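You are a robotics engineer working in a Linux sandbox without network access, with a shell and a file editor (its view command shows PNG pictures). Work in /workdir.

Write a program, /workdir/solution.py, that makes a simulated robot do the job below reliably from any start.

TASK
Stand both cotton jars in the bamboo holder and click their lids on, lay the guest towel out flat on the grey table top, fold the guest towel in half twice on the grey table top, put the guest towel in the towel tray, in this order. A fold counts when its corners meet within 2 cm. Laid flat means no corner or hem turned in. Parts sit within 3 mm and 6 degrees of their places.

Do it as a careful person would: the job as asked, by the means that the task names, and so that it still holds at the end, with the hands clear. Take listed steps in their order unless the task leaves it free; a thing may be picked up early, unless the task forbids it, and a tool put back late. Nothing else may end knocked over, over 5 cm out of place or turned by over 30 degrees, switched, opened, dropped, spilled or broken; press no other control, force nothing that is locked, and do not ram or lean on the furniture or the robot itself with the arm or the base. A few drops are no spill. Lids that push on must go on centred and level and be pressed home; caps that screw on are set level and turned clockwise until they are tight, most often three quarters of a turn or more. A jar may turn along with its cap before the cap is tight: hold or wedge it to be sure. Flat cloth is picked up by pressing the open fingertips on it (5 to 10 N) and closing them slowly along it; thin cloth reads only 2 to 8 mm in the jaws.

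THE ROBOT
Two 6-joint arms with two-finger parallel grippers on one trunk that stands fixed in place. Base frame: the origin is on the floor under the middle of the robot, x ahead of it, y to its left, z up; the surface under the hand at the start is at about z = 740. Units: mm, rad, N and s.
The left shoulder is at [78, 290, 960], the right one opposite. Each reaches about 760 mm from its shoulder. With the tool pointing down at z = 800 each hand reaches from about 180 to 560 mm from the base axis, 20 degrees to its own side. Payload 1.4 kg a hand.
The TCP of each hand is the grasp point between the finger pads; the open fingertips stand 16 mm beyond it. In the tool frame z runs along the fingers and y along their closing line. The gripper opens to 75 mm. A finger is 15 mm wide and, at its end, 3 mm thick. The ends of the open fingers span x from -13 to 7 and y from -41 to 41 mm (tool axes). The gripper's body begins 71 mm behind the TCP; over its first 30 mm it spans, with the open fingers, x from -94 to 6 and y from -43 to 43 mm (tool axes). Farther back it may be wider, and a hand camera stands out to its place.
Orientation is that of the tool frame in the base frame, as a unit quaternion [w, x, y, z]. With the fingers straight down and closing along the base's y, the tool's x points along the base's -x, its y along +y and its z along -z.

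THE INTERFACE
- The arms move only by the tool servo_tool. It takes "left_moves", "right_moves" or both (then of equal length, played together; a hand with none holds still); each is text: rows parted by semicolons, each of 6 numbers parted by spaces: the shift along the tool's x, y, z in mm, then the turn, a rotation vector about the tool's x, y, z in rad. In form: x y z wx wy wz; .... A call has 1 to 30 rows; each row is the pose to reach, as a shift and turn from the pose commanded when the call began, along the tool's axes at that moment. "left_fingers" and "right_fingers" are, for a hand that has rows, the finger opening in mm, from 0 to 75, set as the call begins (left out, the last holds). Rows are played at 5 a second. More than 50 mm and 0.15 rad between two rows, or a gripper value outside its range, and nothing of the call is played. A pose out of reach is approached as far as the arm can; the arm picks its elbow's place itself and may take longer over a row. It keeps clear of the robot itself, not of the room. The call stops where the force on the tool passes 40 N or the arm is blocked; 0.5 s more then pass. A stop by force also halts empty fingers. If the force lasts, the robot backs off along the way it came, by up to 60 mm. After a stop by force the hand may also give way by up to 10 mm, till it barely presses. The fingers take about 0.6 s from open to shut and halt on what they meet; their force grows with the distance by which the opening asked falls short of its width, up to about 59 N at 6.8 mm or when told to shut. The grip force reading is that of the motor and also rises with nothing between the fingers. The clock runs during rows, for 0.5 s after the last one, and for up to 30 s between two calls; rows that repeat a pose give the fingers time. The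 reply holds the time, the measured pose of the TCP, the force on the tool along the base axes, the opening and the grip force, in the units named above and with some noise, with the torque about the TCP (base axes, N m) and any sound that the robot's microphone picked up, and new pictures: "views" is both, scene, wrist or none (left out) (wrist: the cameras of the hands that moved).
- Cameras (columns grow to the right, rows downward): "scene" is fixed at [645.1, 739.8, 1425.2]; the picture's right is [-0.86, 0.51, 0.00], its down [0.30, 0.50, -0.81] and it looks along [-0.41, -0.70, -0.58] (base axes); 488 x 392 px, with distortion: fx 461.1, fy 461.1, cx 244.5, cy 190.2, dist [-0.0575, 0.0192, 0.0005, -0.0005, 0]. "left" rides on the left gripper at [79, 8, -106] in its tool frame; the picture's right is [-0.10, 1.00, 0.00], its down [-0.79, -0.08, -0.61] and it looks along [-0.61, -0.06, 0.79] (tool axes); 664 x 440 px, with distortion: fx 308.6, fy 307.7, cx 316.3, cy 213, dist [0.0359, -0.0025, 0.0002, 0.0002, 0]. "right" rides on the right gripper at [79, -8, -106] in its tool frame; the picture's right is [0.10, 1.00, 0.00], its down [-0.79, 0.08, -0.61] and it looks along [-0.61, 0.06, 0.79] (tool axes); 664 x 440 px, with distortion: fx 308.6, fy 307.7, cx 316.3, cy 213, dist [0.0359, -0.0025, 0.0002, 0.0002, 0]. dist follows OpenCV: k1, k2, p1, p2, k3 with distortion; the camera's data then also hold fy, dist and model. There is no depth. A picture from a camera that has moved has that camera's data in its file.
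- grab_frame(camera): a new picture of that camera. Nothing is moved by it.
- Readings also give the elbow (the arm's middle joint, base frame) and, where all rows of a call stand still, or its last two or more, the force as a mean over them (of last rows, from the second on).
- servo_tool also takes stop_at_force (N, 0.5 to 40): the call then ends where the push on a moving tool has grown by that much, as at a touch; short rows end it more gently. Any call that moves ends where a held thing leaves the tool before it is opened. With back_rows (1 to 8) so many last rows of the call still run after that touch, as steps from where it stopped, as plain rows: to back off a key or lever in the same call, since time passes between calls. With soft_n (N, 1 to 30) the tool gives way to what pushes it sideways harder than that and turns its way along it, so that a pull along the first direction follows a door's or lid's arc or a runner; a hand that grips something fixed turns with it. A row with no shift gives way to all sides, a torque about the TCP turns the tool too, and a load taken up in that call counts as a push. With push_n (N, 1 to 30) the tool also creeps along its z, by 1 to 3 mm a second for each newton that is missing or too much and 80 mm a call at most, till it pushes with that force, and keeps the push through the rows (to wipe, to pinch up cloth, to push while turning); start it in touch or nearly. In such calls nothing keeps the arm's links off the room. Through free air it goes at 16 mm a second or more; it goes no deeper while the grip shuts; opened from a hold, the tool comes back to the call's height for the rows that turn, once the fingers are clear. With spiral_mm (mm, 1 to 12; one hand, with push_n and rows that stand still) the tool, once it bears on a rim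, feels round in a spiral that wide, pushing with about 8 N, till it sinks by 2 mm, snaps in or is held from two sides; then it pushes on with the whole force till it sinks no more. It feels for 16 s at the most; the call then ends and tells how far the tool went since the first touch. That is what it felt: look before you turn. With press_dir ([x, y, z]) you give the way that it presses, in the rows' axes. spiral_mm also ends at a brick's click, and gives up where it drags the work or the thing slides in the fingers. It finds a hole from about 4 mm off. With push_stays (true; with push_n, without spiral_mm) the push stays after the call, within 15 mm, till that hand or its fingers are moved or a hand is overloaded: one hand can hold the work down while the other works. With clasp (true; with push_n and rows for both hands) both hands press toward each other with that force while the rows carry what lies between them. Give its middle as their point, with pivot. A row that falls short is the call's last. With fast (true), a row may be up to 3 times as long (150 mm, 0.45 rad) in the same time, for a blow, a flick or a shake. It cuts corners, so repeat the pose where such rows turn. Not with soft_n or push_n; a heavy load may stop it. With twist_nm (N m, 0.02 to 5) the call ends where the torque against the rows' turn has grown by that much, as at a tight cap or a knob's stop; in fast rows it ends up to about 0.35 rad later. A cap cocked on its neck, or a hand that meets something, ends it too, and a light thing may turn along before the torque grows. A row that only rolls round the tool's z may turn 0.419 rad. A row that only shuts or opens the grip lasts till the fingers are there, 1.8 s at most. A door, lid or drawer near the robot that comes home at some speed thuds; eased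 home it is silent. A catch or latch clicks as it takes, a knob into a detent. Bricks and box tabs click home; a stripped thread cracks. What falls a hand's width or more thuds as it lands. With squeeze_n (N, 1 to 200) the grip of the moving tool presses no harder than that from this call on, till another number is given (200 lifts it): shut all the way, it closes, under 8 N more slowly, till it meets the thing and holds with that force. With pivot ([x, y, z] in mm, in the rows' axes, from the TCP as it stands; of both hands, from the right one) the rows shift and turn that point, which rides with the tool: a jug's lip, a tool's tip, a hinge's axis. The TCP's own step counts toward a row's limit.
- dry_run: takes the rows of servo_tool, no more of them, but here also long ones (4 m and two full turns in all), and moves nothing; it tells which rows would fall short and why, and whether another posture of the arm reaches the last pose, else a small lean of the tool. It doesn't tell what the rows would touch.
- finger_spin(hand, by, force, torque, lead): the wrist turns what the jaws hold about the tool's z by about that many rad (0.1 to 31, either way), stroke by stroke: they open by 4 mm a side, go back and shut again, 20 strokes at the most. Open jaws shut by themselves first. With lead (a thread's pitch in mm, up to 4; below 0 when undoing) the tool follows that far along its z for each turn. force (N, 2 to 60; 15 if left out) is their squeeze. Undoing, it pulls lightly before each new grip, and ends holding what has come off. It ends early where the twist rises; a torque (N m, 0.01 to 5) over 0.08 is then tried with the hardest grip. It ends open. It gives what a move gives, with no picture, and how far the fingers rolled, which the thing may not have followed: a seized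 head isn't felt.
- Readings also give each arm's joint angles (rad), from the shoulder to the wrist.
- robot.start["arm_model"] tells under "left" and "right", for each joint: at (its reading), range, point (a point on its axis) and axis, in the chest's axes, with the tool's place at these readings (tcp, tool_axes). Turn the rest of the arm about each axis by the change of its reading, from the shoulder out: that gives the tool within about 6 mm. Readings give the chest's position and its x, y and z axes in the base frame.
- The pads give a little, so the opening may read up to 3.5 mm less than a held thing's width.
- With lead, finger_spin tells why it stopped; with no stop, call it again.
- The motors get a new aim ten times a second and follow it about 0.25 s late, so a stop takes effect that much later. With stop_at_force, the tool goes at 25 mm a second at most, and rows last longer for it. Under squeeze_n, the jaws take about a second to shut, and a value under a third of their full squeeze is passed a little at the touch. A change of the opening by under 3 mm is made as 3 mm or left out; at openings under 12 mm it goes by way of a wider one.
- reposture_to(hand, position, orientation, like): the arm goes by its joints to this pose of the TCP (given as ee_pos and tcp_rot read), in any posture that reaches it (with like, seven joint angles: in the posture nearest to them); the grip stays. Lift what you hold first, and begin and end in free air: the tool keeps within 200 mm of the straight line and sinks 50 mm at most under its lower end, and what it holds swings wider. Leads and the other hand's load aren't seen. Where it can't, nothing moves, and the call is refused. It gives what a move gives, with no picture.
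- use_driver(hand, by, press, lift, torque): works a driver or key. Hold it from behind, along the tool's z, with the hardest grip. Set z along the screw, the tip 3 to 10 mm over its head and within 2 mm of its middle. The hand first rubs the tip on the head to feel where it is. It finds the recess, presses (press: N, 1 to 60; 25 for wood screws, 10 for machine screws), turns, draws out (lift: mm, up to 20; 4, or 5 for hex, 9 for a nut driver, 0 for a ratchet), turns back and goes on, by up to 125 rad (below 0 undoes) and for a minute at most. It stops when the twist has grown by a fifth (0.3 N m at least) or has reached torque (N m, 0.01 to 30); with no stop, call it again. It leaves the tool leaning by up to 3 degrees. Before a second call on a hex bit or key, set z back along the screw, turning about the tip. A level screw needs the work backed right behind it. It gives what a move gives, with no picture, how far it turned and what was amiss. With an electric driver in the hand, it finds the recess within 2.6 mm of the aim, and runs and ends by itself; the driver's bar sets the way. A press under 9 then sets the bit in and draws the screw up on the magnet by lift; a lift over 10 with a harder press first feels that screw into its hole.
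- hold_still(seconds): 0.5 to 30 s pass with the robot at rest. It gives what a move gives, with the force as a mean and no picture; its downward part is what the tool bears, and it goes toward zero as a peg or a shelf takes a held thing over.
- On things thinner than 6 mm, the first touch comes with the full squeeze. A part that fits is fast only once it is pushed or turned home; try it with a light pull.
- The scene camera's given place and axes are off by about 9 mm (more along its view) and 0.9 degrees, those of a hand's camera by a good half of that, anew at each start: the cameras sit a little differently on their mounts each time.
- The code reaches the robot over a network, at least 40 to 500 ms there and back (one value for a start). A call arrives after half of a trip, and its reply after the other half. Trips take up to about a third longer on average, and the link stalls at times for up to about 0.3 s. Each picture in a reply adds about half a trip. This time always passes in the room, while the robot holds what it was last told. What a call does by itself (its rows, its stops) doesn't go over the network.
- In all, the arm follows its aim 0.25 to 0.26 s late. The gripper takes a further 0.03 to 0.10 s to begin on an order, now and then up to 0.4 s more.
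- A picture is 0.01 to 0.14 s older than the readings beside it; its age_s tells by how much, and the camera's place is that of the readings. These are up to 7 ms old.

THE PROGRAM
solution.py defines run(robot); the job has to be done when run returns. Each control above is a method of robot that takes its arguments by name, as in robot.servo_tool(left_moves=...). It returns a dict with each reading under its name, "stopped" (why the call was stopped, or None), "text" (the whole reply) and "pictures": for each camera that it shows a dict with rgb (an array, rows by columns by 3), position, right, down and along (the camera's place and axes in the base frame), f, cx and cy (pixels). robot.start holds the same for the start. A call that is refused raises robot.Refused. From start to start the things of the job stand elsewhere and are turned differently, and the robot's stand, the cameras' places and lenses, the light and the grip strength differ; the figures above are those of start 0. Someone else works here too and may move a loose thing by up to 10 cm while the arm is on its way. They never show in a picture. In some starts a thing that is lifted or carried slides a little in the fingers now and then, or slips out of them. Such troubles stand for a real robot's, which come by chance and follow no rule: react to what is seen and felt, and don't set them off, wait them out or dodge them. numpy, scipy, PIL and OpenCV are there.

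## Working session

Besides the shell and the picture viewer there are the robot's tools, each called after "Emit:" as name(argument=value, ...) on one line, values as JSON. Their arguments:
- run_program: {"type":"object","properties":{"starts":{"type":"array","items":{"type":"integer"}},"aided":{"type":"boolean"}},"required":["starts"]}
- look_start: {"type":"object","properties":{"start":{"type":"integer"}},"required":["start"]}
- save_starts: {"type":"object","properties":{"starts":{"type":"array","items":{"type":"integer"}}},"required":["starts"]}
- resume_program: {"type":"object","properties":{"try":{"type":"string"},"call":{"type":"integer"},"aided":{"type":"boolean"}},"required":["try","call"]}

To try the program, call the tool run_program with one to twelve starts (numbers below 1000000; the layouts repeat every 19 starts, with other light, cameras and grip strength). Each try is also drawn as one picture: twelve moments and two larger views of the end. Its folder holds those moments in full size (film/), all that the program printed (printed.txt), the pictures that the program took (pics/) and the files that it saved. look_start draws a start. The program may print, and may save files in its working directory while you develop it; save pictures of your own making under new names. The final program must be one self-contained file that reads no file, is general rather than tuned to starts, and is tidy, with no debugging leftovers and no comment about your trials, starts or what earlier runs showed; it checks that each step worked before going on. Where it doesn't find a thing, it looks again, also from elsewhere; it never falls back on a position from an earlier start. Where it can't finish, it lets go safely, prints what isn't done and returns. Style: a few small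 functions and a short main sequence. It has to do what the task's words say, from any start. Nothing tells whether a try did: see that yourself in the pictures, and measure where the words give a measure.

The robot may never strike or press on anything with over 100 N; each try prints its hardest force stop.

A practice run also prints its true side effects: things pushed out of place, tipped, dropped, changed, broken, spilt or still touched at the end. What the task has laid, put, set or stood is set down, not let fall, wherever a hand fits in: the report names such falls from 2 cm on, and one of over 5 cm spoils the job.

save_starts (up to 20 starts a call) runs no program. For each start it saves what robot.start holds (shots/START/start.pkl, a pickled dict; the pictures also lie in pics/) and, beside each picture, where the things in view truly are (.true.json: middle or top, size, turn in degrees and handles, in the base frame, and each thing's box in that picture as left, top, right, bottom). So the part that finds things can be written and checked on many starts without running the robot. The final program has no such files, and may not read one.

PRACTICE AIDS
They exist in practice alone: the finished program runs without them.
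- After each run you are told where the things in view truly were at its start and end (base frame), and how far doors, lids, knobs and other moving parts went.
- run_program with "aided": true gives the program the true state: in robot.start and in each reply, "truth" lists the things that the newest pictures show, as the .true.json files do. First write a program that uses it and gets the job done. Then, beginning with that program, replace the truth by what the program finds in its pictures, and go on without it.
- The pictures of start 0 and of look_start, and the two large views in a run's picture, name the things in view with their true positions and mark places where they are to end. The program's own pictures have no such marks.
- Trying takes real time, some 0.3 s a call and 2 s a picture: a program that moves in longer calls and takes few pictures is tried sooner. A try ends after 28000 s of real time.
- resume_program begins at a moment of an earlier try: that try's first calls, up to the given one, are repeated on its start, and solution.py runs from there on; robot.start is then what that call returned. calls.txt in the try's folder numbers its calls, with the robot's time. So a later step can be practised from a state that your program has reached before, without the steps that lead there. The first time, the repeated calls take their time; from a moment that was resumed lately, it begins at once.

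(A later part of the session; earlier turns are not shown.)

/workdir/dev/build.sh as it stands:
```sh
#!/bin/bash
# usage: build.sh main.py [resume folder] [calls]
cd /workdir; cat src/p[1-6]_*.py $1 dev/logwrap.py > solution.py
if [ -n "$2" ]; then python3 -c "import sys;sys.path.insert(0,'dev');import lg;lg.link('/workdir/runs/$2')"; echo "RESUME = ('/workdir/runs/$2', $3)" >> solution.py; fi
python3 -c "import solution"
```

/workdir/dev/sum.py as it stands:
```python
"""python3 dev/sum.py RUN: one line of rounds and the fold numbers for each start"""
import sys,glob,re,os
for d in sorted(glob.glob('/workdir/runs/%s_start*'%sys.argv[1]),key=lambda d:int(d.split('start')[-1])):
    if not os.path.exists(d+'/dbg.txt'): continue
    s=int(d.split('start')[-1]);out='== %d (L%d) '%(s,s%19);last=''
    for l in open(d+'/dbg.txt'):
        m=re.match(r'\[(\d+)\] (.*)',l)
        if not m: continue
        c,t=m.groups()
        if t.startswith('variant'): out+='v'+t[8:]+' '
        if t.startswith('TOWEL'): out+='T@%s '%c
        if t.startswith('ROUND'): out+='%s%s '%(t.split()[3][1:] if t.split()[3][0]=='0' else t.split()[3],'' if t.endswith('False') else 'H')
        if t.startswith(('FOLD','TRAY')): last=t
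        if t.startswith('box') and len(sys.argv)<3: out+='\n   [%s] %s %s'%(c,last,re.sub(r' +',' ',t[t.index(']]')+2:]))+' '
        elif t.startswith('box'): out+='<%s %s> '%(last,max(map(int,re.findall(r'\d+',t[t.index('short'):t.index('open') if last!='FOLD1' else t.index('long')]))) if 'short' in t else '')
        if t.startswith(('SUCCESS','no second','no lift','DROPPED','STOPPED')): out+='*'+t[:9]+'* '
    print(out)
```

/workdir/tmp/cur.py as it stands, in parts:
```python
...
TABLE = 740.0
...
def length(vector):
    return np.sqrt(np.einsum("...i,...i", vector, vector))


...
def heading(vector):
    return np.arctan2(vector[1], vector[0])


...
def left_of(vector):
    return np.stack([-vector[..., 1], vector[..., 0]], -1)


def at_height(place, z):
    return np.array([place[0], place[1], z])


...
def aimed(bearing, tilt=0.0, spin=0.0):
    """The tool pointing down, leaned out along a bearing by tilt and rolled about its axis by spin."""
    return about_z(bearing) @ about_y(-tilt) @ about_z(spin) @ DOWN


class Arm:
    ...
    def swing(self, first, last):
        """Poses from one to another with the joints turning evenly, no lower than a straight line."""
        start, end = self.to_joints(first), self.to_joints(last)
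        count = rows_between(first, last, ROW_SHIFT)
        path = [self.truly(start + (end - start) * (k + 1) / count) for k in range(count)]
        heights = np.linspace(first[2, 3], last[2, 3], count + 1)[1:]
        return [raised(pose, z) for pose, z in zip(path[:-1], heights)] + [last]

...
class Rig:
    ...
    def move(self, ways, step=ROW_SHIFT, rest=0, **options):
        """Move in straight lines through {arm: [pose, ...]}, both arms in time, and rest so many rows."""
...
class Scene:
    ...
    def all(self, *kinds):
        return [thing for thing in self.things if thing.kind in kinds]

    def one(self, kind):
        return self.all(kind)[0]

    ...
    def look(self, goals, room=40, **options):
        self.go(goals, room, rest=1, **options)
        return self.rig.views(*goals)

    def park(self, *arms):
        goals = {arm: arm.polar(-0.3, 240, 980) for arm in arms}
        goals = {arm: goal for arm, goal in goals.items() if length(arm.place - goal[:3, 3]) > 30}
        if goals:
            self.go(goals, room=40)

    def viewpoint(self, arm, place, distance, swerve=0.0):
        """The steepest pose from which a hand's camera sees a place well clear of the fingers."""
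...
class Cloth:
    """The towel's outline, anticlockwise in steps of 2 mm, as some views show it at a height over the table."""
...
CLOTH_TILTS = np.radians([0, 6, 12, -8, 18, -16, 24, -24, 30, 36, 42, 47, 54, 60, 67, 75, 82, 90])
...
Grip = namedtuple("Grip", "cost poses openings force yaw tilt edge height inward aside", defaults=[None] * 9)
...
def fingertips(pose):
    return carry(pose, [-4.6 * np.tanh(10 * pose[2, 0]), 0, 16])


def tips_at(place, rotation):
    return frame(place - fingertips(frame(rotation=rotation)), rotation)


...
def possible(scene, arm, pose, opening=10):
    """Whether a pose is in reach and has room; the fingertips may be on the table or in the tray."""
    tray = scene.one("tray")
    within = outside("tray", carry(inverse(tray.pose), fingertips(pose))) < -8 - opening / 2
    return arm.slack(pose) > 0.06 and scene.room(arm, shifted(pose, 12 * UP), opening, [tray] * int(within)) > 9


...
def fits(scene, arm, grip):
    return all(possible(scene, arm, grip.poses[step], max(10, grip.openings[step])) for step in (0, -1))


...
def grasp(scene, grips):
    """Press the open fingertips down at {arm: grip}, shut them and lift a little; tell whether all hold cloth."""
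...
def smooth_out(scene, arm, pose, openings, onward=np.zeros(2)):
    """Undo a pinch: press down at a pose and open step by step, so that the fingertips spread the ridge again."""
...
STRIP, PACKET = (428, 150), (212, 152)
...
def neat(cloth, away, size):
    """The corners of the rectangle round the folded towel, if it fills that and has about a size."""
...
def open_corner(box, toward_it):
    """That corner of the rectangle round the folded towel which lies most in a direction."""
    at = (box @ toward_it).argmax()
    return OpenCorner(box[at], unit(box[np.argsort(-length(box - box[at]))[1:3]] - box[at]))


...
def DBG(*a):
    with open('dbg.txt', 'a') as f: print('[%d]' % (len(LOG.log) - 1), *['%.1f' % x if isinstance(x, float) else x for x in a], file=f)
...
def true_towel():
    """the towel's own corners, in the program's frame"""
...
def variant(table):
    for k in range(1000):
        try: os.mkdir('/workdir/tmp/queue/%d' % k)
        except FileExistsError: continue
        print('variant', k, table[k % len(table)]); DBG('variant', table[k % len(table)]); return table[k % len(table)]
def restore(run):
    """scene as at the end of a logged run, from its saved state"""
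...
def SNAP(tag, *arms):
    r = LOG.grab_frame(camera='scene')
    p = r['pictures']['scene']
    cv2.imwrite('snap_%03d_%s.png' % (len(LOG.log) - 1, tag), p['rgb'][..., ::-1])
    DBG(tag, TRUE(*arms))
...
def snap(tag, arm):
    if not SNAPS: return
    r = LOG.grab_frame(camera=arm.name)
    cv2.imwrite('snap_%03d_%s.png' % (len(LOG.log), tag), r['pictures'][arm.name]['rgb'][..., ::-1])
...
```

```bash
cd /workdir; for n in 31 32 33 34 35 36 37; do echo "#### e$n"; cat dev/e$n.py | cut -c1-170; done | head -220; for d in runs/05[3-9]_* runs/06* runs/07[0-3]*; do echo $d $(head -1 $d/printed.txt | cut -c1-80) $(grep -h "REL" $d/dbg.txt | tail -1 | sed 's/.*REL//' | cut -c1-130); done
```

```text
#### e31
def packet():
    """open corner, inward, across from the logged box and the truth"""
    box = np.array(BOX, float); T = true_towel()[0][:, :2].mean(0)
    k = length(box - T).argmin(); others = [j for j in np.argsort(length(box - box[k]))][1:3]
    return box[k], unit(box[others[1]] - box[k]), unit(box[others[0]] - box[k])
def top_pinch(scene, arm, centre, inward, V):
    sides = sorted((left_of(inward), -left_of(inward)), key=lambda side: -side @ toward(arm.bearing(centre)))
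    for tilt, side in itertools.product(CLOTH_TILTS[:12], sides):
        ws = V['ws']
        poses = [tips_at(at_height(centre + V.get('pin', 0) * (ws[0] - max(w, 20)) / 2 * inward, TABLE + 9), aimed(heading(side), tilt)) for w in ws]
        grip = Grip(abs(tilt), poses, ws, V['F'], heading(side), tilt, None, None, inward, None)
        if fits(scene, arm, grip): yield grip
def run(robot):
    rig, scene = restore(RUN); V = variant(VARIANTS); arm = rig.arms[1]; tray = scene.one('tray')
    corner, inward, across = packet()
    DBG('before', REL())
    centre = corner + V['a'] * inward + V['b'] * across
    best = None
    for grip in itertools.islice(top_pinch(scene, arm, centre, inward, V), 4):
        for lie in (tray.pose[:2, 1], -tray.pose[:2, 1]):
            turned = grip._replace(yaw=grip.yaw + heading(lie) - heading(inward))
            aside = left_of(lie) * (left_of(inward) @ across) * (V['b'] - 75)
            W = np.array(V['way']); places = np.c_[tray.place[:2] + aside + W[:, :1] * lie, TABLE + W[:, 1]]
            poses = [carrying(scene, arm, place, turned) for place in places[::2]]
            if all(p is not None for p in poses):
                c = grip.cost + np.arccos(-poses[-1][2, 2]) + 2 * slant(grip, poses[-1])
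                if best is None or c < best[0]: best = c, grip, turned, places
    _, grip, turned, places = best
    scene.park(rig.other(arm))
    ok = grasp(scene, {arm: grip}); DBG('grasped', ok, arm.opening, REL())
    bring(scene, {arm: [at_height(centre + ahead * inward, TABLE + h) for ahead, h in ((40, 100), (60, places[0][2] - TABLE))]}, {arm: grip}, step=18)
    DBG('hanging', arm.opening, REL())
    rig.move({arm: arm.swing(arm.aim, carrying(scene, arm, places[0], turned))}, step=22, rest=4)
    bring(scene, {arm: places[1:]}, {arm: turned}, step=15)
    lie = unit(places[0] - places[-1])[:2]; lie = unit(lie)
    if V.get('roll'):
        rig.move({arm: [tips_at(fingertips(arm.aim), turn(at_height(V['roll'] * left_of(lie), 0)) @ arm.aim[:3, :3])]}, step=10)
    if V.get('then'):
        rig.move({arm: [shifted(arm.aim, at_height(a * lie, h)) for a, h in V['then']]}, step=8)
    DBG('down', arm.opening, REL()); SNAP('d', arm)
    release(scene, arm, opening=V.get('rel', 70))
    scene.look({arm: scene.viewpoint(arm, tray.place, 300)}, room=60, fingers=75); snap('e', arm)
    DBG('TRAY', REL()); print(arm.opening, REL())
RUN, BOX = '052_start28', [[508.0, 37.0], [500.0, -177.0], [347.0, 43.0], [339.0, -171.0]]
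BASE = dict(a=52, b=60, ws=[75, 55, 35, 0], F=9, way=[(125, 215), (120, 160), (55, 115), (-10, 60), (-55, 25)])
W = [(125, 215), (120, 160), (55, 115), (-10, 70)]
VARIANTS = [dict(BASE, way=W + [(-55, 48)]), dict(BASE, way=W + [(-55, 55)], roll=0.6, then=[(0, -25)]), dict(BASE, way=W + [(-70, 50)], then=[(25, -28)])]
#### e32
def run(robot):
    rig, scene = restore('052_start28'); V = variant(VARIANTS)
    DBG('before', TRUE())
    for rep in range(2):
        T = true_towel()[0]; goals = {}
        for arm in rig.arms:
            two = T[np.argsort(-arm.side * T[:, 1])[:2]]; top = two[two[:, 2].argmax()]
            goals[arm] = carrying(scene, arm, at_height(top[:2] + [-V['back'], -arm.side * V['inset']], TABLE + 45))
        scene.go(goals, room=60, fingers=0)
        rig.move({arm: [shifted(g, -z * UP) for z in (20, 30, 36, 39)] for arm, g in goals.items()}, 10, touching=True)
        rig.move({arm: [arm.pressing(shifted(arm.pose, -2 * UP), V['F'])] for arm in goals}, step=6, rest=V['rest'] * (1 + 3 * rep), touching=True)
        rig.views(*rig.arms); DBG('pressed', TRUE(*rig.arms))
        rig.move({arm: [shifted(g, 60 * UP)] for arm, g in goals.items()}, 15, fingers=75)
        rig.views(*rig.arms); DBG('after', TRUE()); snap('a', rig.arms[0]); snap('b', rig.arms[1])
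VARIANTS = [dict(back=10, inset=10, F=10, rest=2)]
#### e33
def packet(near):
    cloth = see_towel(SCENE, near, 14); box = cloth.box(np.array([1., 0])); T = true_towel()[0][:, :2].mean(0)
    k = length(box - T).argmin(); others = [j for j in np.argsort(length(box - box[k]))][1:3]
    return box[k], unit(box[others[0]] - box[k]), unit(box[others[1]] - box[k])
def run(robot):
    rig, scene = restore('052_start28'); near = np.array([420., -70])
    for k in range(4):
        print(put_away(scene, *packet(near)), REL()); near = scene.one('tray').place[:2]; snap('e', rig.arms[1])
#### e34
def packet():
    box = np.array(BOX, float); T = true_towel()[0][:, :2].mean(0)
    k = length(box - T).argmin(); others = [j for j in np.argsort(length(box - box[k]))][1:3]
    return box[k], unit(box[others[0]] - box[k]), unit(box[others[1]] - box[k])
class Done(Exception): pass
def see_towel(*a): raise Done
def run(robot):
    rig, scene = restore(RUN); globals().update(variant(VARIANTS)); scene.search = lambda t: None; arm = rig.arms[1]
    try: put_away(scene, *packet())
    except Done: pass
    scene.look({arm: scene.viewpoint(arm, scene.one('tray').place + [40, 0, 0], 260)}, room=60, fingers=75); snap('e', arm)
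    DBG('TRAY', REL())
RUN, BOX = '052_start28', [[508.0, 37.0], [500.0, -177.0], [347.0, 43.0], [339.0, -171.0]]
V = lambda a, b, ws, F: dict(PACKET_PINCH=(a, b), PACKET_OPENINGS=ws, PACKET_FORCE=F)
VARIANTS = [V(55, 38, [75, 55, 35, 0], 20), V(50, 60, [58, 38, 0], 20), V(58, 60, [75, 55, 35, 0], 20)]
#### e35
def packet():
    box = np.array(BOX, float); T = true_towel()[0][:, :2].mean(0)
    k = length(box - T).argmin(); others = [j for j in np.argsort(length(box - box[k]))][1:3]
    return box[k], unit(box[others[0]] - box[k]), unit(box[others[1]] - box[k])
def run(robot):
    rig, scene = restore(RUN); V = variant(VARIANTS); arm = rig.arms[1]; tray = scene.one('tray')
    corner, across, inward = packet(); centre = corner + V['a'] * inward + V['b'] * across
    found = None
    for spin, lie in itertools.product((0, np.pi), (tray.pose[:2, 1], -tray.pose[:2, 1])):
        pinch = tips_at(at_height(centre, TABLE + 9), aimed(heading(inward) + spin))
        grip = Grip(0, [pinch] * len(V['ws']), V['ws'], V['F'], heading(inward) + spin, 0)
        way = [tips_at(at_height(tray.place[:2] + (ahead + V['a'] - 107) * lie, TABLE + h), aimed(heading(lie) + spin)) for ahead, h in V['way']]
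        if fits(scene, arm, grip) and all(possible(scene, arm, p) for p in way): found = found or (grip, way)
    grip, way = found
    scene.park(rig.other(arm))
    ok = grasp(scene, {arm: grip}); DBG('grasped', ok, arm.opening, REL())
    rig.move({arm: [tips_at(at_height(centre + V['way'][0][0] * inward, TABLE + V['way'][0][1]), grip.poses[0][:3, :3])]}, step=15, rest=2)
    DBG('hanging', arm.opening, REL()); SNAP('h', arm)
    rig.move({arm: arm.swing(arm.aim, way[0])}, step=22, rest=4)
    rig.move({arm: way[1:]}, step=12)
    DBG('down', arm.opening, REL()); SNAP('d', arm)
    release(scene, arm, opening=75)
    scene.look({arm: scene.viewpoint(arm, tray.place, 280)}, room=60, fingers=75); snap('e', arm)
    DBG('TRAY', REL())
RUN, BOX = '052_start28', [[508.0, 37.0], [500.0, -177.0], [347.0, 43.0], [339.0, -171.0]]
BASE = dict(a=100, b=75, ws=[75, 55, 35, 0], F=10, way=[(0, 130), (0, 32)])
VARIANTS = [BASE, dict(BASE, a=55, way=[(70, 185), (65, 130), (0, 60), (0, 32)])]
#### e36
def packet():
    box = np.array(BOX, float); T = true_towel()[0][:, :2].mean(0)
    k = length(box - T).argmin(); others = [j for j in np.argsort(length(box - box[k]))][1:3]
    return box[k], unit(box[others[0]] - box[k]), unit(box[others[1]] - box[k])
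def U(tag, arm, inward, across):
    """corners as (protrusion, outward at hem, height) from the fingertips, layers by their number"""
    T = true_towel()[0][ORDER]; f = fingertips(arm.pose)
    P = np.c_[-(T - f)[:, :2] @ inward, -(T - f)[:, :2] @ across, T[:, 2] - TABLE]
    DBG('%-6s op %.1f z %.0f' % (tag, arm.opening, f[2] - TABLE), str(P.round().astype(int).tolist()).replace(' ', ''), 'max %.0f' % length(T[:, None, :2] - T[:, :2]).max
def run(robot):
    global ORDER
    rig, scene = restore(RUN); V = variant(VARIANTS); V = dict(BASE, **V); globals().update(V); arm = rig.arms[1]
    corner, across, inward = packet(); ORDER = np.argsort(true_towel()[0][:, 2])
    _, arm, grip, way = plan_lift(scene, corner, across, inward)
    scene.park(rig.other(arm))
    ok = grasp(scene, {arm: grip}); U('lifted', arm, inward, across); snap('l', arm)
    place = fingertips(grip.poses[0])[:2]
    bring(scene, {arm: [at_height(place + ahead * inward, TABLE + height) for ahead, height in ((40, 100), (60, 215))]}, {arm: grip}, step=18)
    U('hang', arm, inward, across)
    lie = unit((fingertips(way[0]) - fingertips(way[-1]))[:2]); across = left_of(lie) * (left_of(inward) @ across)
    rig.move({arm: arm.swing(arm.aim, way[0])}, step=22, rest=4)
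    rig.move({arm: way[1:-1]}, step=15); U('near', arm, lie, across); snap('n', arm)
    rig.move({arm: way[-1:]}, step=8); U('down', arm, lie, across); snap('d', arm)
    tips = fingertips(way[-1]); lean = np.arcsin(-way[-1][:2, 2] @ lie)
    pose = tips_at(at_height(tips[:2] - V['on'] * lie, TABLE + 16), turn(at_height((V['keep'] - lean) * left_of(lie), 0)) @ way[-1][:3, :3])
    rig.move({arm: [pose]}, step=8, touching=True); U('up', arm, lie, across)
    rig.move({arm: [arm.pressing(shifted(arm.pose, -2 * UP), V['F'])]}, step=6, touching=True); U('press', arm, lie, across); snap('p', arm)
    rest = shifted(pose, UP * (arm.place[2] - pose[2, 3]))
    for opening in V['opens']:
        rig.move({arm: [arm.pressing(shifted(rest, -at_height(lie, 0) * V['shift'] * (opening - 16)), V['F'])]}, step=7, rest=1, fingers=opening, touching=True); U('open'
    snap('o', arm)
    rig.move({arm: [shifted(arm.pose, 30 * UP), shifted(arm.pose, 90 * UP)]}, step=15); U('end', arm, lie, across); snap('e', arm)
RUN, BOX = '052_start28', [[508.0, 37.0], [500.0, -177.0], [347.0, 43.0], [339.0, -171.0]]
W = lambda L: [(140, 215, -0.3), (135, 160, -0.3), (70, 115, 0), (5, 75, 0.3), (-30, 62, L), (-33, 24, L)]
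BASE = dict(PACKET_PINCH=(53, 60), TRAY_LEAN=0.6, TRAY_WAY=W(0.6), F=9, opens=[35, 55, 75], keep=0, on=0, shift=0)
VARIANTS = [dict(), dict(TRAY_LEAN=0.9, TRAY_WAY=W(0.9)), dict(TRAY_LEAN=0.9, TRAY_WAY=W(0.9), keep=0.2, shift=0.3)]
#### e37
def run(robot):
    global BUDGET
    rig, scene = restore('052_start28'); scene.search = lambda t: None
    station = Station(np.array([445., -55]), np.array([1., 0]))
    box = np.array([[508.0, 37.0], [500.0, -177.0], [347.0, 43.0], [339.0, -171.0]])
    corner, good = put_away(scene, open_corner(box, np.array([1, -1.])))
    DBG('good', good)
    corner, good = fold_twice(scene, station, lay_flat(scene, station, station.middle, corner))
    DBG('good', good)
runs/053_start28 variant 0 {'a': 52, 'b': 60, 'ws': [75, 55, 35, 0], 'F': 9, 'way': [(125, 215), [[0,0,9],[48,-17,9],[71,-2,9],[64,1,16]] short 51 8 long 27 64 diag 71 24 open 0.25
runs/054_start28 variant 0 {'a': 52, 'b': 60, 'ws': [75, 55, 35, 0], 'F': 9, 'way': [(125, 215), [[0,0,9],[23,-11,9],[35,-7,12],[36,-5,26]] short 25 2 long 13 36 diag 36 14 open 0.23
runs/055_start28 variant 1 {'a': 52, 'b': 60, 'ws': [75, 55, 35, 0], 'F': 9, 'way': [(125, 215), [[0,0,9],[-1,-4,15],[0,0,21],[-4,6,23]] short 4 7 long 4 7 diag 0 10 open 0.25
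runs/056_start28 variant 2 {'a': 52, 'b': 60, 'ws': [75, 55, 35, 0], 'F': 9, 'way': [(125, 215), [[0,0,9],[38,-3,9],[39,5,14],[41,8,19]] short 38 4 long 8 42 diag 39 11 open 0.25
runs/057_start28 variant 0 {'back': 10, 'inset': 10, 'F': 10, 'rest': 2}
runs/058_start28 True REL [[0,0,9],[2,1,15],[4,5,20],[-6,19,21]] short 2 17 long 4 20 diag 6 20 o [[0,0,9],[8,-3,10],[20,-6,9],[-26,2,55]] short 9 47 long 12 26 diag 21 34 open 0.27
runs/059_start28 variant 0 {'PACKET_PINCH': (55, 38), 'PACKET_OPENINGS': [75, 55, 35, 0], 'CLOTH_ [[0,0,9],[107,-36,9],[158,-53,9],[151,-39,15]] short 113 16 long 54 156 diag 166 44 open 0.24
runs/060_start28 variant 1 {'PACKET_PINCH': (50, 60), 'PACKET_OPENINGS': [58, 38, 0], 'CLOTH_SQUE [[0,0,4],[55,-78,9],[84,-94,9],[108,-101,12]] short 95 25 long 34 148 diag 127 58 open 0.31
runs/061_start28 variant 2 {'PACKET_PINCH': (50, 38), 'PACKET_OPENINGS': [58, 38, 0], 'CLOTH_SQUE [[20,30,6],[0,0,3],[69,-138,9],[80,-154,24]] short 36 19 long 155 194 diag 175 174 open 0.37
runs/062_start28 variant 3 {'PACKET_PINCH': (58, 60), 'PACKET_OPENINGS': [75, 55, 35, 0], 'CLOTH_ [[0,0,3],[-3,-6,8],[0,-8,14],[1,-3,20]] short 7 5 long 4 3 diag 8 5 open 0.27
runs/063_start28 variant 0 {'a': 100, 'b': 75, 'ws': [75, 55, 35, 0], 'F': 10, 'way': [(0, 130), [[0,0,7],[-189,-182,9],[-203,-172,13],[-194,-189,15]] short 262 19 long 17 271 diag 266 9 open 0.28
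runs/064_start28 variant 1 {'a': 55, 'b': 75, 'ws': [75, 55, 35, 0], 'F': 10, 'way': [(70, 185), [[0,0,9],[8,10,10],[14,7,13],[9,15,19]] short 13 9 long 7 17 diag 16 5 open 0.22
runs/065_start28 variant 0 {'PACKET_PINCH': (55, 38), 'PACKET_OPENINGS': [75, 55, 35, 0], 'PACKET [[0,0,9],[97,-42,9],[148,-51,13],[147,-43,24]] short 105 8 long 52 153 diag 156 50 open 0.25
runs/066_start28 variant 1 {'PACKET_PINCH': (50, 60), 'PACKET_OPENINGS': [58, 38, 0], 'PACKET_FOR [[0,0,3],[-25,-25,3],[71,-160,9],[62,-153,16]] short 35 11 long 166 165 diag 175 155 open 0.38
runs/067_start28 variant 2 {'PACKET_PINCH': (58, 60), 'PACKET_OPENINGS': [75, 55, 35, 0], 'PACKET [[0,0,9],[41,-20,11],[43,-12,25],[35,-2,37]] short 46 13 long 8 35 diag 45 19 open 0.24
runs/068_start28 variant 0 {}
runs/069_start28 variant 1 {'TRAY_LEAN': 0.9, 'TRAY_WAY': [(140, 215, -0.3), (135, 160, -0.3), (7
runs/070_start28 variant 2 {'TRAY_LEAN': 0.9, 'TRAY_WAY': [(140, 215, -0.3), (135, 160, -0.3), (7
runs/071_start28 calls 292 clock 911.3 real 1293 [[-3,2,8],[0,0,3],[-16,-10,28],[-8,12,11]] short 4 23 long 19 11 diag 18 14 open 0.27
runs/072_start28 variant 0 {'LEAN2': 0.7} [[0,0,5],[-1,-3,11],[-12,-15,11],[-14,-9,25]] short 3 6 long 16 17 diag 19 14 open 0.27
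runs/073_start28 variant 1 {'LEAN2': 0.0} [[0,0,5],[-1,-4,11],[-10,-14,12],[-13,-7,28]] short 4 8 long 13 15 diag 17 12 open 0.27
```

```bash
cd /workdir; grep -n "BITES\b" -A1 tmp/src_ctx9/p6_towel.py tmp/src_ctx10/p6_towel.py tmp/src_ctx11/p6_towel.py | grep "BITES =" | cut -c1-220; sed -n '/^def plan_lift/,/^def do_towel/p' tmp/src_ctx10/p6_towel.py; grep -n "TRAY_WAY =" -B3 -A2 tmp/src_ctx10/p6_towel.py; for n in 20 21 22 23 24 25; do echo "## e$n"; grep -h "VARIANTS\|^BASE\|\"\"\"" dev/e$n.py | cut -c1-200; done
```

```text
tmp/src_ctx9/p6_towel.py:127:BITES = {1: (20, [38, 0], 0.1), 2: (35, [52, 39, 26, 0], 0.3), 4: (45, [64, 0], 0.2)}
tmp/src_ctx10/p6_towel.py:130:BITES = {1: (20, [38, 0], 0.1, 13, 3), 2: (35, [52, 39, 26, 0], 0.3, 7, 14), 4: (45, [62, 49, 36, 23, 0], 0.5, 7, 16)}
tmp/src_ctx11/p6_towel.py:130:BITES = {1: (20, [38, 0], 0.1, 13, 3), 2: (35, [52, 39, 26, 0], 0.3, 7, 14), 4: (45, [62, 49, 36, 23, 0], 0.5, 7, 16)}
def plan_lift(scene, corner, across, inward):
    """The hand and grip that take the folded towel by its spine and can lay it in the tray."""
    arm = min(scene.rig.arms, key=lambda arm: arm.distance(scene.one("tray").place))
    for grip in itertools.islice(plan_bite(scene, arm, corner, SPINE_INSET * across, inward, 4), 4):
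        way = into_tray(scene, arm, grip)
        if way and carrying(scene, arm, at_height(grip.edge + 80 * inward, TABLE + 250), grip) is not None:
            return Move(grip.cost + way[0], arm, grip, None)
    return None


def put_away(scene, corner, across, inward):
    """Carry the folded towel into the tray; tell whether it lies there, within the rim and still folded."""
    tray = scene.one("tray")
    scene.search(tray)
    plan = plan_lift(scene, corner, across, inward)
    if plan is None:
        DBG("no lift")
        return False
    rig, (_, arm, grip, _) = scene.rig, plan
    scene.park(rig.other(arm))
    if not grasp(scene, {arm: grip}):
        return False
    bring(scene, {arm: [at_height(grip.edge + ahead * inward, TABLE + height)
                        for ahead, height in ((60, 100), (80, 250))]}, {arm: grip}, step=18)
    DBG("hanging", arm.opening, TRUE(arm))
    _, grip, places = into_tray(scene, arm, grip)
    rig.move({arm: arm.swing(arm.aim, carrying(scene, arm, places[0], grip))}, step=22, rest=4)
    bring(scene, {arm: places[1:]}, {arm: grip}, step=15)
    DBG("down", arm.opening, TRUE(arm))
    release(scene, arm, opening=60)
    DBG("TRAY")
    cloth = see_towel(scene, tray.place[:2], 18)
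    beyond = outside("tray", carry(inverse(tray.pose), np.insert(cloth.outline, 2, 0, -1))).max()
    DBG("beyond", beyond)
    return neat(cloth, tray.pose[:2, 0], (212, 152)) is not None and beyond < 0


def do_towel(scene):
509-SET_BACK, SET_FORWARD = 15, 8
510-SPINE_INSET = 55
511-# The hand's way when it lays the folded towel in the tray: how far from the tray's middle, and how high.
512:TRAY_WAY = np.array([(135, 250), (130, 195), (55, 140), (-20, 60), (-65, 22)])
513-Move = namedtuple("Move", "cost arm grip goal")
514-
## e20
    V = variant(VARIANTS)
BASE = dict(x4=45, bite=52, ops=[70, 57, 44, 32, 22], rise=14, most=0.55, force=10,
VARIANTS = [BASE]
## e21
## e22
## e23
    V = variant(VARIANTS); BITES[4] = V['bite']
BASE = dict(x=95, bite=(48, [66, 54, 42, 30, 0], 0.55), way=[(0, 0), (5, 30), (25, 70), (70, 125), (85, 160)])
VARIANTS = [BASE]
## e24
## e25
    V = variant(VARIANTS); BITES[4] = V['bite']; TRAY_WAY = np.array(V['way']); X4 = V['x']
BASE = dict(x=75, bite=(45, [62, 49, 36, 23, 0], 0.5), way=[(125, 250), (120, 195), (45, 140), (-30, 60), (-75, 22)])
VARIANTS = [BASE]
```

```bash
cd /workdir; for d in runs/03[7-9]_* runs/04* runs/05[01]_*; do echo $d $(head -1 $d/printed.txt | cut -c1-130) $(grep -h "REL" $d/dbg.txt | tail -1 | sed 's/.*REL//' | cut -c1-110); done; python3 dev/sum.py 052 x | cut -c1-250
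```

```text
runs/037_start14 calls 153 clock 733.9 real 633
runs/038_start14 calls 17 clock 435.9 real 58
runs/039_start14 calls 50 clock None real 205 [[6,-8,15],[0,0,9],[-21,-7,26],[31,9,12]] short pairs 10 54 long pairs 22 30 diag 27 32 open 0.21
runs/040_start14 variant 0 {'arm': 0, 'end': 0, 'x': 70, 'bite': (31, 47, 0.28), 'shift': -11, 'up': [(25, 100), (40, 230)], 'slide': 140, 'short': [[1,55,15],[-3,62,22],[0,0,7],[-6,-7,17]] short pairs 8 9 long pairs 62 62 diag 55 69 open 0.30
runs/041_start14 variant 0 {'arm': 0, 'end': 0, 'x': 70, 'bite': (31, 47, 0.28), 'shift': -11, 'bite4': (42, 66, 0.25), 'x4': 60, 'up': [(25, 100), [[8,-15,14],[0,0,4],[15,-410,8],[10,-418,15]] short pairs 17 9 long pairs 410 403 diag 395 418 open 0.50
runs/042_start14 variant 0 {'f2': 6, 'f4': 7, 'arm': 0, 'end': 0, 'x': 70, 'bite': (31, 45, 0.22), 'shift': -11, 'bite4': (42, 66, 0.25), 'x4': 60, [[-133,-135,11],[-138,-115,26],[0,0,9],[-126,-130,9]] short pairs 21 181 long pairs 180 9 diag 190 19 open 0.
runs/043_start14 variant 0 {'x4': 45, 'bite': 52, 'ops': [70, 57, 44, 32, 22], 'rise': 14, 'most': 0.55, 'force': 10, 'lift': [(0, 0, 1), (8, 35, 1 [[3,0,35],[7,10,41],[0,0,26],[4,13,29]] short pairs 11 14 long pairs 12 13 diag 3 4 open 0.24
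runs/044_start14 Refused('row 1 steps farther than a row can; nothing moved') ['folds', 'put_away', 'grasp', 'send', 'call', 'call'] [[-1,-5,19],[-6,15,23],[0,0,5],[0,-3,13]] short pairs 21 3 long pairs 16 2 diag 5 19 open 0.27
runs/045_start14 calls 64 clock 533.4 real 323 [[-7,-5,24],[7,4,51],[19,10,14],[0,0,9]] short pairs 17 21 long pairs 13 9 diag 30 8 open 0.22 outside -37
runs/046_start14 calls 24 clock None real 124 [[11,4,12],[-4,-2,21],[-145,-36,13],[0,0,9]] short pairs 16 149 long pairs 145 12 diag 161 4 open 0.26
runs/047_start14 variant 0 {'x': 95, 'bite': (48, [66, 54, 42, 30, 0], 0.55), 'way': [(0, 0), (5, 30), (25, 70), (70, 125), (85, 160)]} [[-5,38,16],[0,0,9],[0,32,10],[6,56,13]] short pairs 38 25 long pairs 32 21 diag 8 56 open 0.22
runs/048_start14 calls 30 clock 494.2 real 56
runs/049_start14 calls 28 clock None real 128 [[2,3,41],[7,-17,44],[0,0,20],[-12,-6,26]] short pairs 21 13 long pairs 18 17 diag 4 22 open 0.24
runs/050_start14 variant 0 {'x': 75, 'bite': (45, [62, 49, 36, 23, 0], 0.5), 'way': [(125, 250), (120, 195), (45, 140), (-30, 60), (-75, 22)]} [[-18,9,19],[-14,11,29],[0,0,9],[-11,10,14]] short pairs 4 15 long pairs 18 7 diag 20 3 open 0.26
runs/051_start14 calls 55 clock 517.1 real 264 [[10,-2,13],[0,0,9],[-23,4,22],[22,26,11]] short pairs 10 50 long pairs 23 30 diag 34 34 open 0.27 outside -5
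== 20 (L1) v40 T@94 .37 .37 .41 .40 .68H .98H 1.02H <FOLD1 23> <FOLD2 32> <TRAY 33> *SUCCESS* 
== 21 (L2) v40 T@73 .32 .49 .65 .63 .63 .77 .74H .99H 1.02H <FOLD1 22> <FOLD2 20> <TRAY 32> .30 .41 
== 23 (L4) v70 T@73 .31 .58H .86H 1.02H .52 .52 .55 .80H .99H 1.04H <FOLD1 13> <FOLD2 20> <TRAY 46> *SUCCESS* 
== 24 (L5) v40 T@92 .32 .53 .56 .38 .62 .62 .55 .83 .83 .82 .82 .82 .82 .82 .82 .82 .83 .82 .73 .52 
== 26 (L7) v40 T@78 .36 .39 .49 .40 .59 .85H 1.02H <FOLD1 20> <FOLD2 17> <TRAY 33> *SUCCESS* 
== 27 (L8) v70 T@74 .32 .40 .41 .58 .58 .37 .34 .37 .48 .48 .44 .54 .54 .70 .41 
== 28 (L9) v70 T@73 .35 .64H 1.02H <FOLD1 16> <FOLD2 7> <TRAY 27> *SUCCESS* .28 .22 .58H 1.02H <FOLD1 14> .52 .48 .56H .85H .85H .82 .55 
== 29 (L10) v40 T@73 .32 .54 .80H 1.02H <FOLD1 20> <FOLD2 27> .29 .26 
== 30 (L11) v70 T@84 .30 .62H .77H 1.02H .83H 1.02H 1.03H <FOLD1 21> <FOLD2 16> <TRAY 29> *SUCCESS* .29 .29 .29 .29 .29 .29 .29 .29 .29 .29 .29 .29 .29 .29 .29 .29 .29 .29 .29 .29 .29 
== 31 (L12) v70 T@80 .31 .60H .81H 1.01H <FOLD1 14> .51 .49 .47 .40 .43 .40 .52 .72H 
== 34 (L15) v40 *DROPPED 2* 
== 35 (L16) v70 T@93 .29 .40 .44 .55 .83H 1.03H .53 .45 .80 .56H 
```

```bash
cd /workdir; cat runs/063_start28/dbg.txt | cut -c1-200; cat > dev/e39.py <<'E'
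def Q(tag, arm, along, hand):
    T = true_towel()[0][ORDER]; f = fingertips(arm.pose)
    M = np.array([along, hand * left_of(along)])
    P = np.c_[(T - T[0])[:, :2] @ M.T, T[:, 2] - TABLE]
    DBG('%-6s op %.1f z %3.0f end %s' % (tag, arm.opening, f[2] - TABLE, (M @ (T[0] - f)[:2]).round()), str(P.round().astype(int).tolist()).replace(' ', ''), 'max %.0f' % length(T[:, None, :2] - T[:, :2]).max())
def transfer(scene, corner, middle, lies, floor0, floor1, V):
    rig, arm = scene.rig, scene.rig.arms[1]; inward, across = corner.axes; hand = np.sign(left_of(inward) @ across)
    place = corner.place + (PACKET[0] - V['deep']) * inward + V['wide'] * across; found = None
    for tilt, spin, lie in itertools.product(CLOTH_TILTS[:5], V['spins'], lies):
        pose = tips_at(at_height(place, TABLE + floor0 + 9), aimed(heading(inward) + spin, tilt))
        grip = Grip(0, [pose] * len(V['ws']), V['ws'], V['F'], heading(inward) + spin, tilt)
        way = [tips_at(at_height(middle + a * lie + hand * left_of(lie) * (V['wide'] - 76), TABLE + floor1 + h), aimed(heading(lie) + spin, tilt)) for a, h in V['way']]
        if not found and fits(scene, arm, grip) and all(possible(scene, arm, p) for p in way): found = grip, way, lie
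    grip, way, lie = found
    Q('before', arm, inward, hand)
    grasp(scene, {arm: grip}); Q('lifted', arm, inward, hand); snap('l', arm)
    if arm.opening < V['least']:
        smooth_out(scene, arm, grip.poses[0], (35, 55, 73)); Q('back', arm, inward, hand); return None
    rig.move({arm: [tips_at(at_height(place - a * inward, TABLE + floor0 + h), grip.poses[0][:3, :3]) for a, h in V['up']]}, step=15, rest=2)
    Q('hang', arm, inward, hand); SNAP('h', arm)
    rig.move({arm: arm.swing(arm.aim, way[0])}, step=22, rest=4); Q('over', arm, lie, hand)
    rig.move({arm: way[1:3]}, step=12); Q('touch', arm, lie, hand)
    rig.move({arm: way[3:]}, step=12); Q('down', arm, lie, hand); SNAP('d', arm)
    smooth_out(scene, arm, way[-1], (35, 55, 70)); Q('end', arm, lie, hand)
    return lie, hand
def run(robot):
    global ORDER
    rig, scene = restore('052_start28'); V = dict(BASE, **variant(VARIANTS)); tray = scene.one('tray')
    box = np.array([[508.0, 37.0], [500.0, -177.0], [347.0, 43.0], [339.0, -171.0]])
    corner = open_corner(box, np.array([1, -1.])); ORDER = np.argsort(true_towel()[0][:, 2]); scene.park(rig.arms[0])
    spots = [(tray.place[:2], (tray.pose[:2, 1], -tray.pose[:2, 1]), 6), (np.array([420., -100]), (np.array([0, 1.]), np.array([0, -1.])), 0)]
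    floor = 0
    for k in range(V['n']):
        middle, lies, floor1 = spots[k % 2]
        got = transfer(scene, corner, middle, lies, floor, floor1, V)
        if got is None: break
        (lie, hand), floor = got, floor1
        view = scene.look({rig.arms[1]: scene.viewpoint(rig.arms[1], at_height(middle, TABLE), 360)}, room=60, fingers=75); snap('e', rig.arms[1])
        cloth = Cloth(view, middle, 12 + floor); corner = open_corner(cloth.box(lie), -lie - hand * left_of(lie)); neat(cloth, lie, PACKET)
        T = true_towel()[0][:, :2]
        if length(T[:, None] - T).max() > 45: break
BASE = dict(deep=50, wide=76, ws=[75, 55, 35, 0], F=9, least=9, n=3, up=[(15, 60), (80, 150), (110, 215)], way=[(-110, 215), (-105, 185), (-60, 135), (0, 70), (56, 22), (56, 12)])
VARIANTS = [dict(spins=(0, np.pi)), dict(spins=(np.pi / 2, -np.pi / 2), deep=58)]
E
rm -rf tmp/queue; mkdir tmp/queue; dev/build.sh dev/e39.py
```

```text
[0] variant {'a': 100, 'b': 75, 'ws': [75, 55, 35, 0], 'F': 10, 'way': [(0, 130), (0, 32)]}
[6] JAM 2 stopped in row 1 (right hand): the held thing left the tool; the comma
[9] lifted right tilt 0 op 14.0 [[483,-161,743],[479,-160,749],[481,-162,754],[485,-156,757]] 0.23 r[428,-75,769]
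[9] grasped True 14.0 REL [[0,0,3],[-4,1,9],[-2,-1,14],[2,5,17]] short 4 7 long 3 5 diag 2 7 open 0.23
[10] hanging 14.0 REL [[0,0,7],[-54,1,72],[-55,-4,81],[-47,0,88]] short 54 9 long 5 47 diag 55 7 open 0.19
[11] h [[508,-160,747],[455,-158,812],[453,-163,821],[461,-159,829]] 0.19 r[429,-74,866]
[13] down 11.2 REL [[175,191,10],[0,0,9],[-13,11,11],[-4,3,15]] short 259 12 long 17 260 diag 260 5 open 0.26
[14] d [[518,-288,750],[343,-479,749],[330,-468,751],[339,-476,754]] 0.26 r[424,-427,773]
[16] released [[527,-286,747],[338,-468,749],[324,-458,753],[333,-475,755]] 0.28
[19] TRAY REL [[0,0,7],[-189,-182,9],[-203,-172,13],[-194,-189,15]] short 262 19 long 17 271 diag 266 9 open 0.28
```

Emit:
resume_program(try="052_start28", call=146, aided=true)

```text
start 28: the program ran to its end; ended at 465 s after 72 calls; force stops 0; side effects: none; picture: runs/075_start28/film.png
truly, at the start (base frame, mm): bamboo holder middle [525.0, 292.0, 750.0], turned -91.0 degrees; cotton bud jar middle [339.0, 170.0, 775.0], turned 154.0 degrees; cotton pad jar middle [630.0, 260.0, 775.0], turned 59.0 degrees; bamboo lid middle [412.0, 359.0, 754.0], turned -68.0 degrees; bamboo lid middle [436.0, 237.0, 754.0], turned -45.0 degrees; guest towel middle [453.0, -78.0, 759.0], its own corners [[406.0, -113.0, 743.0], [519.0, -169.0, 743.0], [523.0, 89.0, 743.0], [333.0, -101.0, 762.0]], 35% lying open; grey table top top [588.0, -50.0, 740.0], turned -90.0 degrees; tray top [438.0, -425.0, 746.0], turned -90.0 degrees
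truly, at the end (base frame, mm): bamboo holder middle [525.0, 291.0, 750.0], turned -91.0 degrees; cotton bud jar middle [526.0, 333.0, 783.0], turned -177.0 degrees; cotton pad jar middle [523.0, 247.0, 783.0], turned 56.0 degrees; bamboo lid middle [523.0, 247.0, 826.0], turned -84.0 degrees; bamboo lid middle [526.0, 333.0, 826.0], turned -31.0 degrees; guest towel middle [420.0, -427.0, 766.0], its own corners [[398.0, -417.0, 749.0], [351.0, -462.0, 748.0], [341.0, -467.0, 749.0], [359.0, -518.0, 749.0]], 26% lying open; grey table top top [588.0, -50.0, 740.0], turned -90.0 degrees; tray top [438.0, -425.0, 746.0], turned -90.0 degrees; towel tray middle [438.0, -425.0, 752.0], turned -90.0 degrees
variant 0 {'spins': (0, 3.141592653589793)}
calls 73 clock None real 446
```

Emit:
resume_program(try="052_start28", call=146, aided=true)

```text
start 28: the program ran to its end; ended at 412 s after 48 calls; force stops 0; side effects: none; picture: runs/076_start28/film.png
truly, at the start (base frame, mm): bamboo holder middle [525.0, 292.0, 750.0], turned -91.0 degrees; cotton bud jar middle [339.0, 170.0, 775.0], turned 154.0 degrees; cotton pad jar middle [630.0, 260.0, 775.0], turned 59.0 degrees; bamboo lid middle [412.0, 359.0, 754.0], turned -68.0 degrees; bamboo lid middle [436.0, 237.0, 754.0], turned -45.0 degrees; guest towel middle [453.0, -78.0, 759.0], its own corners [[406.0, -113.0, 743.0], [519.0, -169.0, 743.0], [523.0, 89.0, 743.0], [333.0, -101.0, 762.0]], 35% lying open; grey table top top [588.0, -50.0, 740.0], turned -90.0 degrees; tray top [438.0, -425.0, 746.0], turned -90.0 degrees
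truly, at the end (base frame, mm): bamboo holder middle [525.0, 291.0, 750.0], turned -91.0 degrees; cotton bud jar middle [526.0, 333.0, 783.0], turned -177.0 degrees; cotton pad jar middle [523.0, 247.0, 783.0], turned 56.0 degrees; bamboo lid middle [523.0, 247.0, 826.0], turned -84.0 degrees; bamboo lid middle [526.0, 333.0, 826.0], turned -31.0 degrees; guest towel middle [425.0, -106.0, 755.0], its own corners [[526.0, -146.0, 746.0], [508.0, -194.0, 744.0], [496.0, -198.0, 749.0], [512.0, -174.0, 751.0]], 25% lying open; grey table top top [588.0, -50.0, 740.0], turned -90.0 degrees; tray top [438.0, -425.0, 746.0], turned -90.0 degrees; towel tray middle [438.0, -425.0, 752.0], turned -90.0 degrees
variant 1 {'spins': (1.5707963267948966, -1.5707963267948966), 'deep': 58}
calls 49 clock None real 293
```

```bash
cd /workdir; for d in runs/07[56]_*; do echo $d; grep -v "released\|lifted right\|\] [hd] " $d/dbg.txt | cut -c1-150; done
```

```text
runs/075_start28
[0] variant {'spins': (0, 3.141592653589793)}
[1] before op 75.2 z 236 end [  11. -144.] [[0,0,3],[-4,2,8],[-7,-1,14],[-2,-4,19]] max 7
[8] lifted op 12.8 z  33 end [-148.  -61.] [[0,0,3],[-3,2,8],[-5,0,14],[13,-11,18]] max 21
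[10] hang   op 12.8 z 214 end [ 30. -55.] [[0,0,10],[-61,3,92],[-69,0,103],[-81,-14,127]] max 82
[12] over   op 11.2 z 221 end [ 28. -59.] [[0,0,19],[-57,5,97],[-65,-1,109],[-77,-13,134]] max 78
[13] touch  op 11.2 z 142 end [-16. -61.] [[0,0,12],[-14,14,14],[-21,5,27],[-33,-7,51]] max 34
[14] down   op 11.2 z  24 end [-124.  -58.] [[0,0,9],[-13,22,13],[-25,2,10],[-6,-14,18]] max 37
[21] end    op 70.0 z  91 end [-125.  -55.] [[0,0,10],[-12,22,12],[-24,1,9],[-8,-14,21]] max 36
[24] box [[544.0, -344.0], [549.0, -500.0], [334.0, -350.0], [339.0, -507.0]] [210.2 156.3] fill 0.80 REL [[24,-1,10],[12,21,12],[0,0,9],[16,-15,21]] 
[24] before op 75.2 z 188 end [-54. -67.] [[0,0,10],[-11,22,12],[-24,2,9],[-8,-14,21]] max 36
[29] JAM 2 stopped in row 1 (right hand): the held thing left the tool; the comma
[32] lifted op 16.0 z  35 end [-129.  -54.] [[0,0,9],[-13,22,13],[-23,-1,10],[-6,-15,18]] max 38
[34] hang   op 16.0 z 217 end [-47. -57.] [[0,0,103],[-9,10,110],[-8,5,115],[-17,-12,139]] max 24
[36] over   op 15.6 z 215 end [-13. -68.] [[0,0,91],[-21,17,100],[-26,9,110],[-43,-11,134]] max 44
[37] touch  op 15.6 z 138 end [-31. -73.] [[0,0,22],[-7,21,23],[-7,14,33],[-22,-5,57]] max 30
[38] down   op 15.2 z  18 end [-107.  -79.] [[0,0,4],[-10,25,7],[-32,10,11],[-17,-3,29]] max 34
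[45] end    op 70.4 z  81 end [-104.  -74.] [[0,0,6],[-10,25,7],[-32,9,11],[-17,-3,29]] max 33
[48] box [[304.0, -44.0], [435.0, 16.0], [387.0, -227.0], [519.0, -167.0]] [201.3 144.5] fill 0.79 REL [[0,0,6],[-25,-10,7],[-9,-32,11],[3,-17,29]] sh
[48] before op 75.2 z 192 end [-78. -64.] [[0,0,6],[1,27,7],[-25,22,11],[-17,4,29]] max 33
[53] JAM 2 stopped in row 1 (right hand): the held thing left the tool; the comma
[56] lifted op 14.0 z  31 end [-133.  -58.] [[0,0,4],[-1,31,8],[-27,21,3],[-14,-1,8]] max 35
[58] hang   op 14.0 z 212 end [-1. -1.] [[0,0,8],[-70,-13,105],[-75,-22,108],[-85,-51,124]] max 99
[60] over   op 10.4 z 219 end [49.  3.] [[0,0,9],[-64,-40,86],[-90,-52,83],[-75,-77,107]] max 107
[61] touch  op 10.4 z 141 end [3. 2.] [[0,0,12],[-39,-41,9],[-52,-45,9],[-35,-74,28]] max 82
[62] down   op 10.4 z  23 end [-91.   8.] [[0,0,9],[-45,-44,9],[-55,-48,9],[-34,-102,9]] max 108
[69] end    op 70.4 z  86 end [-87.  10.] [[0,0,9],[-47,-45,8],[-57,-50,9],[-39,-101,9]] max 108
[72] box [[539.0, -364.0], [488.0, -566.0], [374.0, -323.0], [324.0, -525.0]] [207.7 169.7] fill 0.71 REL [[47,45,9],[0,0,8],[-10,-5,9],[8,-56,9]] sho
runs/076_start28
[0] variant {'spins': (1.5707963267948966, -1.5707963267948966), 'deep': 58}
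[1] before op 75.2 z 236 end [  11. -144.] [[0,0,3],[-4,2,8],[-7,-1,14],[-2,-4,19]] max 7
[6] JAM 2 stopped in row 1 (right hand): the held thing left the tool; the comma
[9] lifted op 13.6 z  28 end [-127.  -65.] [[0,0,3],[-4,1,8],[-6,-1,14],[3,-3,20]] max 9
[11] hang   op 13.6 z 200 end [-12. -76.] [[0,0,67],[-2,9,65],[-9,13,71],[-16,-2,99]] max 17
[13] over   op 13.6 z 222 end [ -2. -79.] [[0,0,82],[-7,9,87],[-17,14,93],[-27,-1,122]] max 27
[14] touch  op 13.6 z 143 end [  1. -81.] [[0,0,13],[-14,9,10],[-18,16,15],[-31,0,43]] max 31
[15] down   op 13.2 z  24 end [-113.  -82.] [[0,0,11],[-15,8,14],[-20,17,18],[1,2,22]] max 26
[22] end    op 70.0 z  93 end [-139.  -74.] [[0,0,11],[-14,10,13],[-18,19,18],[1,2,20]] max 26
[25] box [[537.0, -347.0], [537.0, -505.0], [336.0, -347.0], [336.0, -505.0]] [201.7 158. ] fill 0.87 REL [[0,0,11],[-14,10,13],[-18,19,18],[1,2,20]] 
[25] before op 75.2 z 190 end [-70. -85.] [[0,0,11],[-14,10,13],[-18,19,18],[1,2,20]] max 26
[32] lifted op 16.8 z  38 end [-122.  -78.] [[0,0,11],[-13,10,13],[-16,19,19],[4,3,21]] max 26
[34] hang   op 16.8 z 217 end [-25. -95.] [[0,0,98],[0,9,93],[-8,18,96],[-13,5,127]] max 20
[36] over   op 16.0 z 215 end [-23. -96.] [[0,0,93],[-3,7,89],[-13,16,92],[-22,4,126]] max 22
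[37] touch  op 16.0 z 138 end [   0. -100.] [[0,0,15],[-26,10,12],[-29,20,15],[-31,4,48]] max 35
[38] down   op 16.0 z  17 end [ -77. -101.] [[0,0,6],[-48,17,4],[-52,29,9],[-25,13,12]] max 60
[45] end    op 70.0 z  82 end [-101. -101.] [[0,0,6],[-48,18,4],[-52,30,9],[-28,14,11]] max 60
[48] box [[336.0, -20.0], [495.0, 2.0], [364.0, -221.0], [523.0, -199.0]] [202.6 160.2] fill 0.88 REL [[18,48,6],[0,0,4],[-12,-4,9],[4,20,11]] short 5
```

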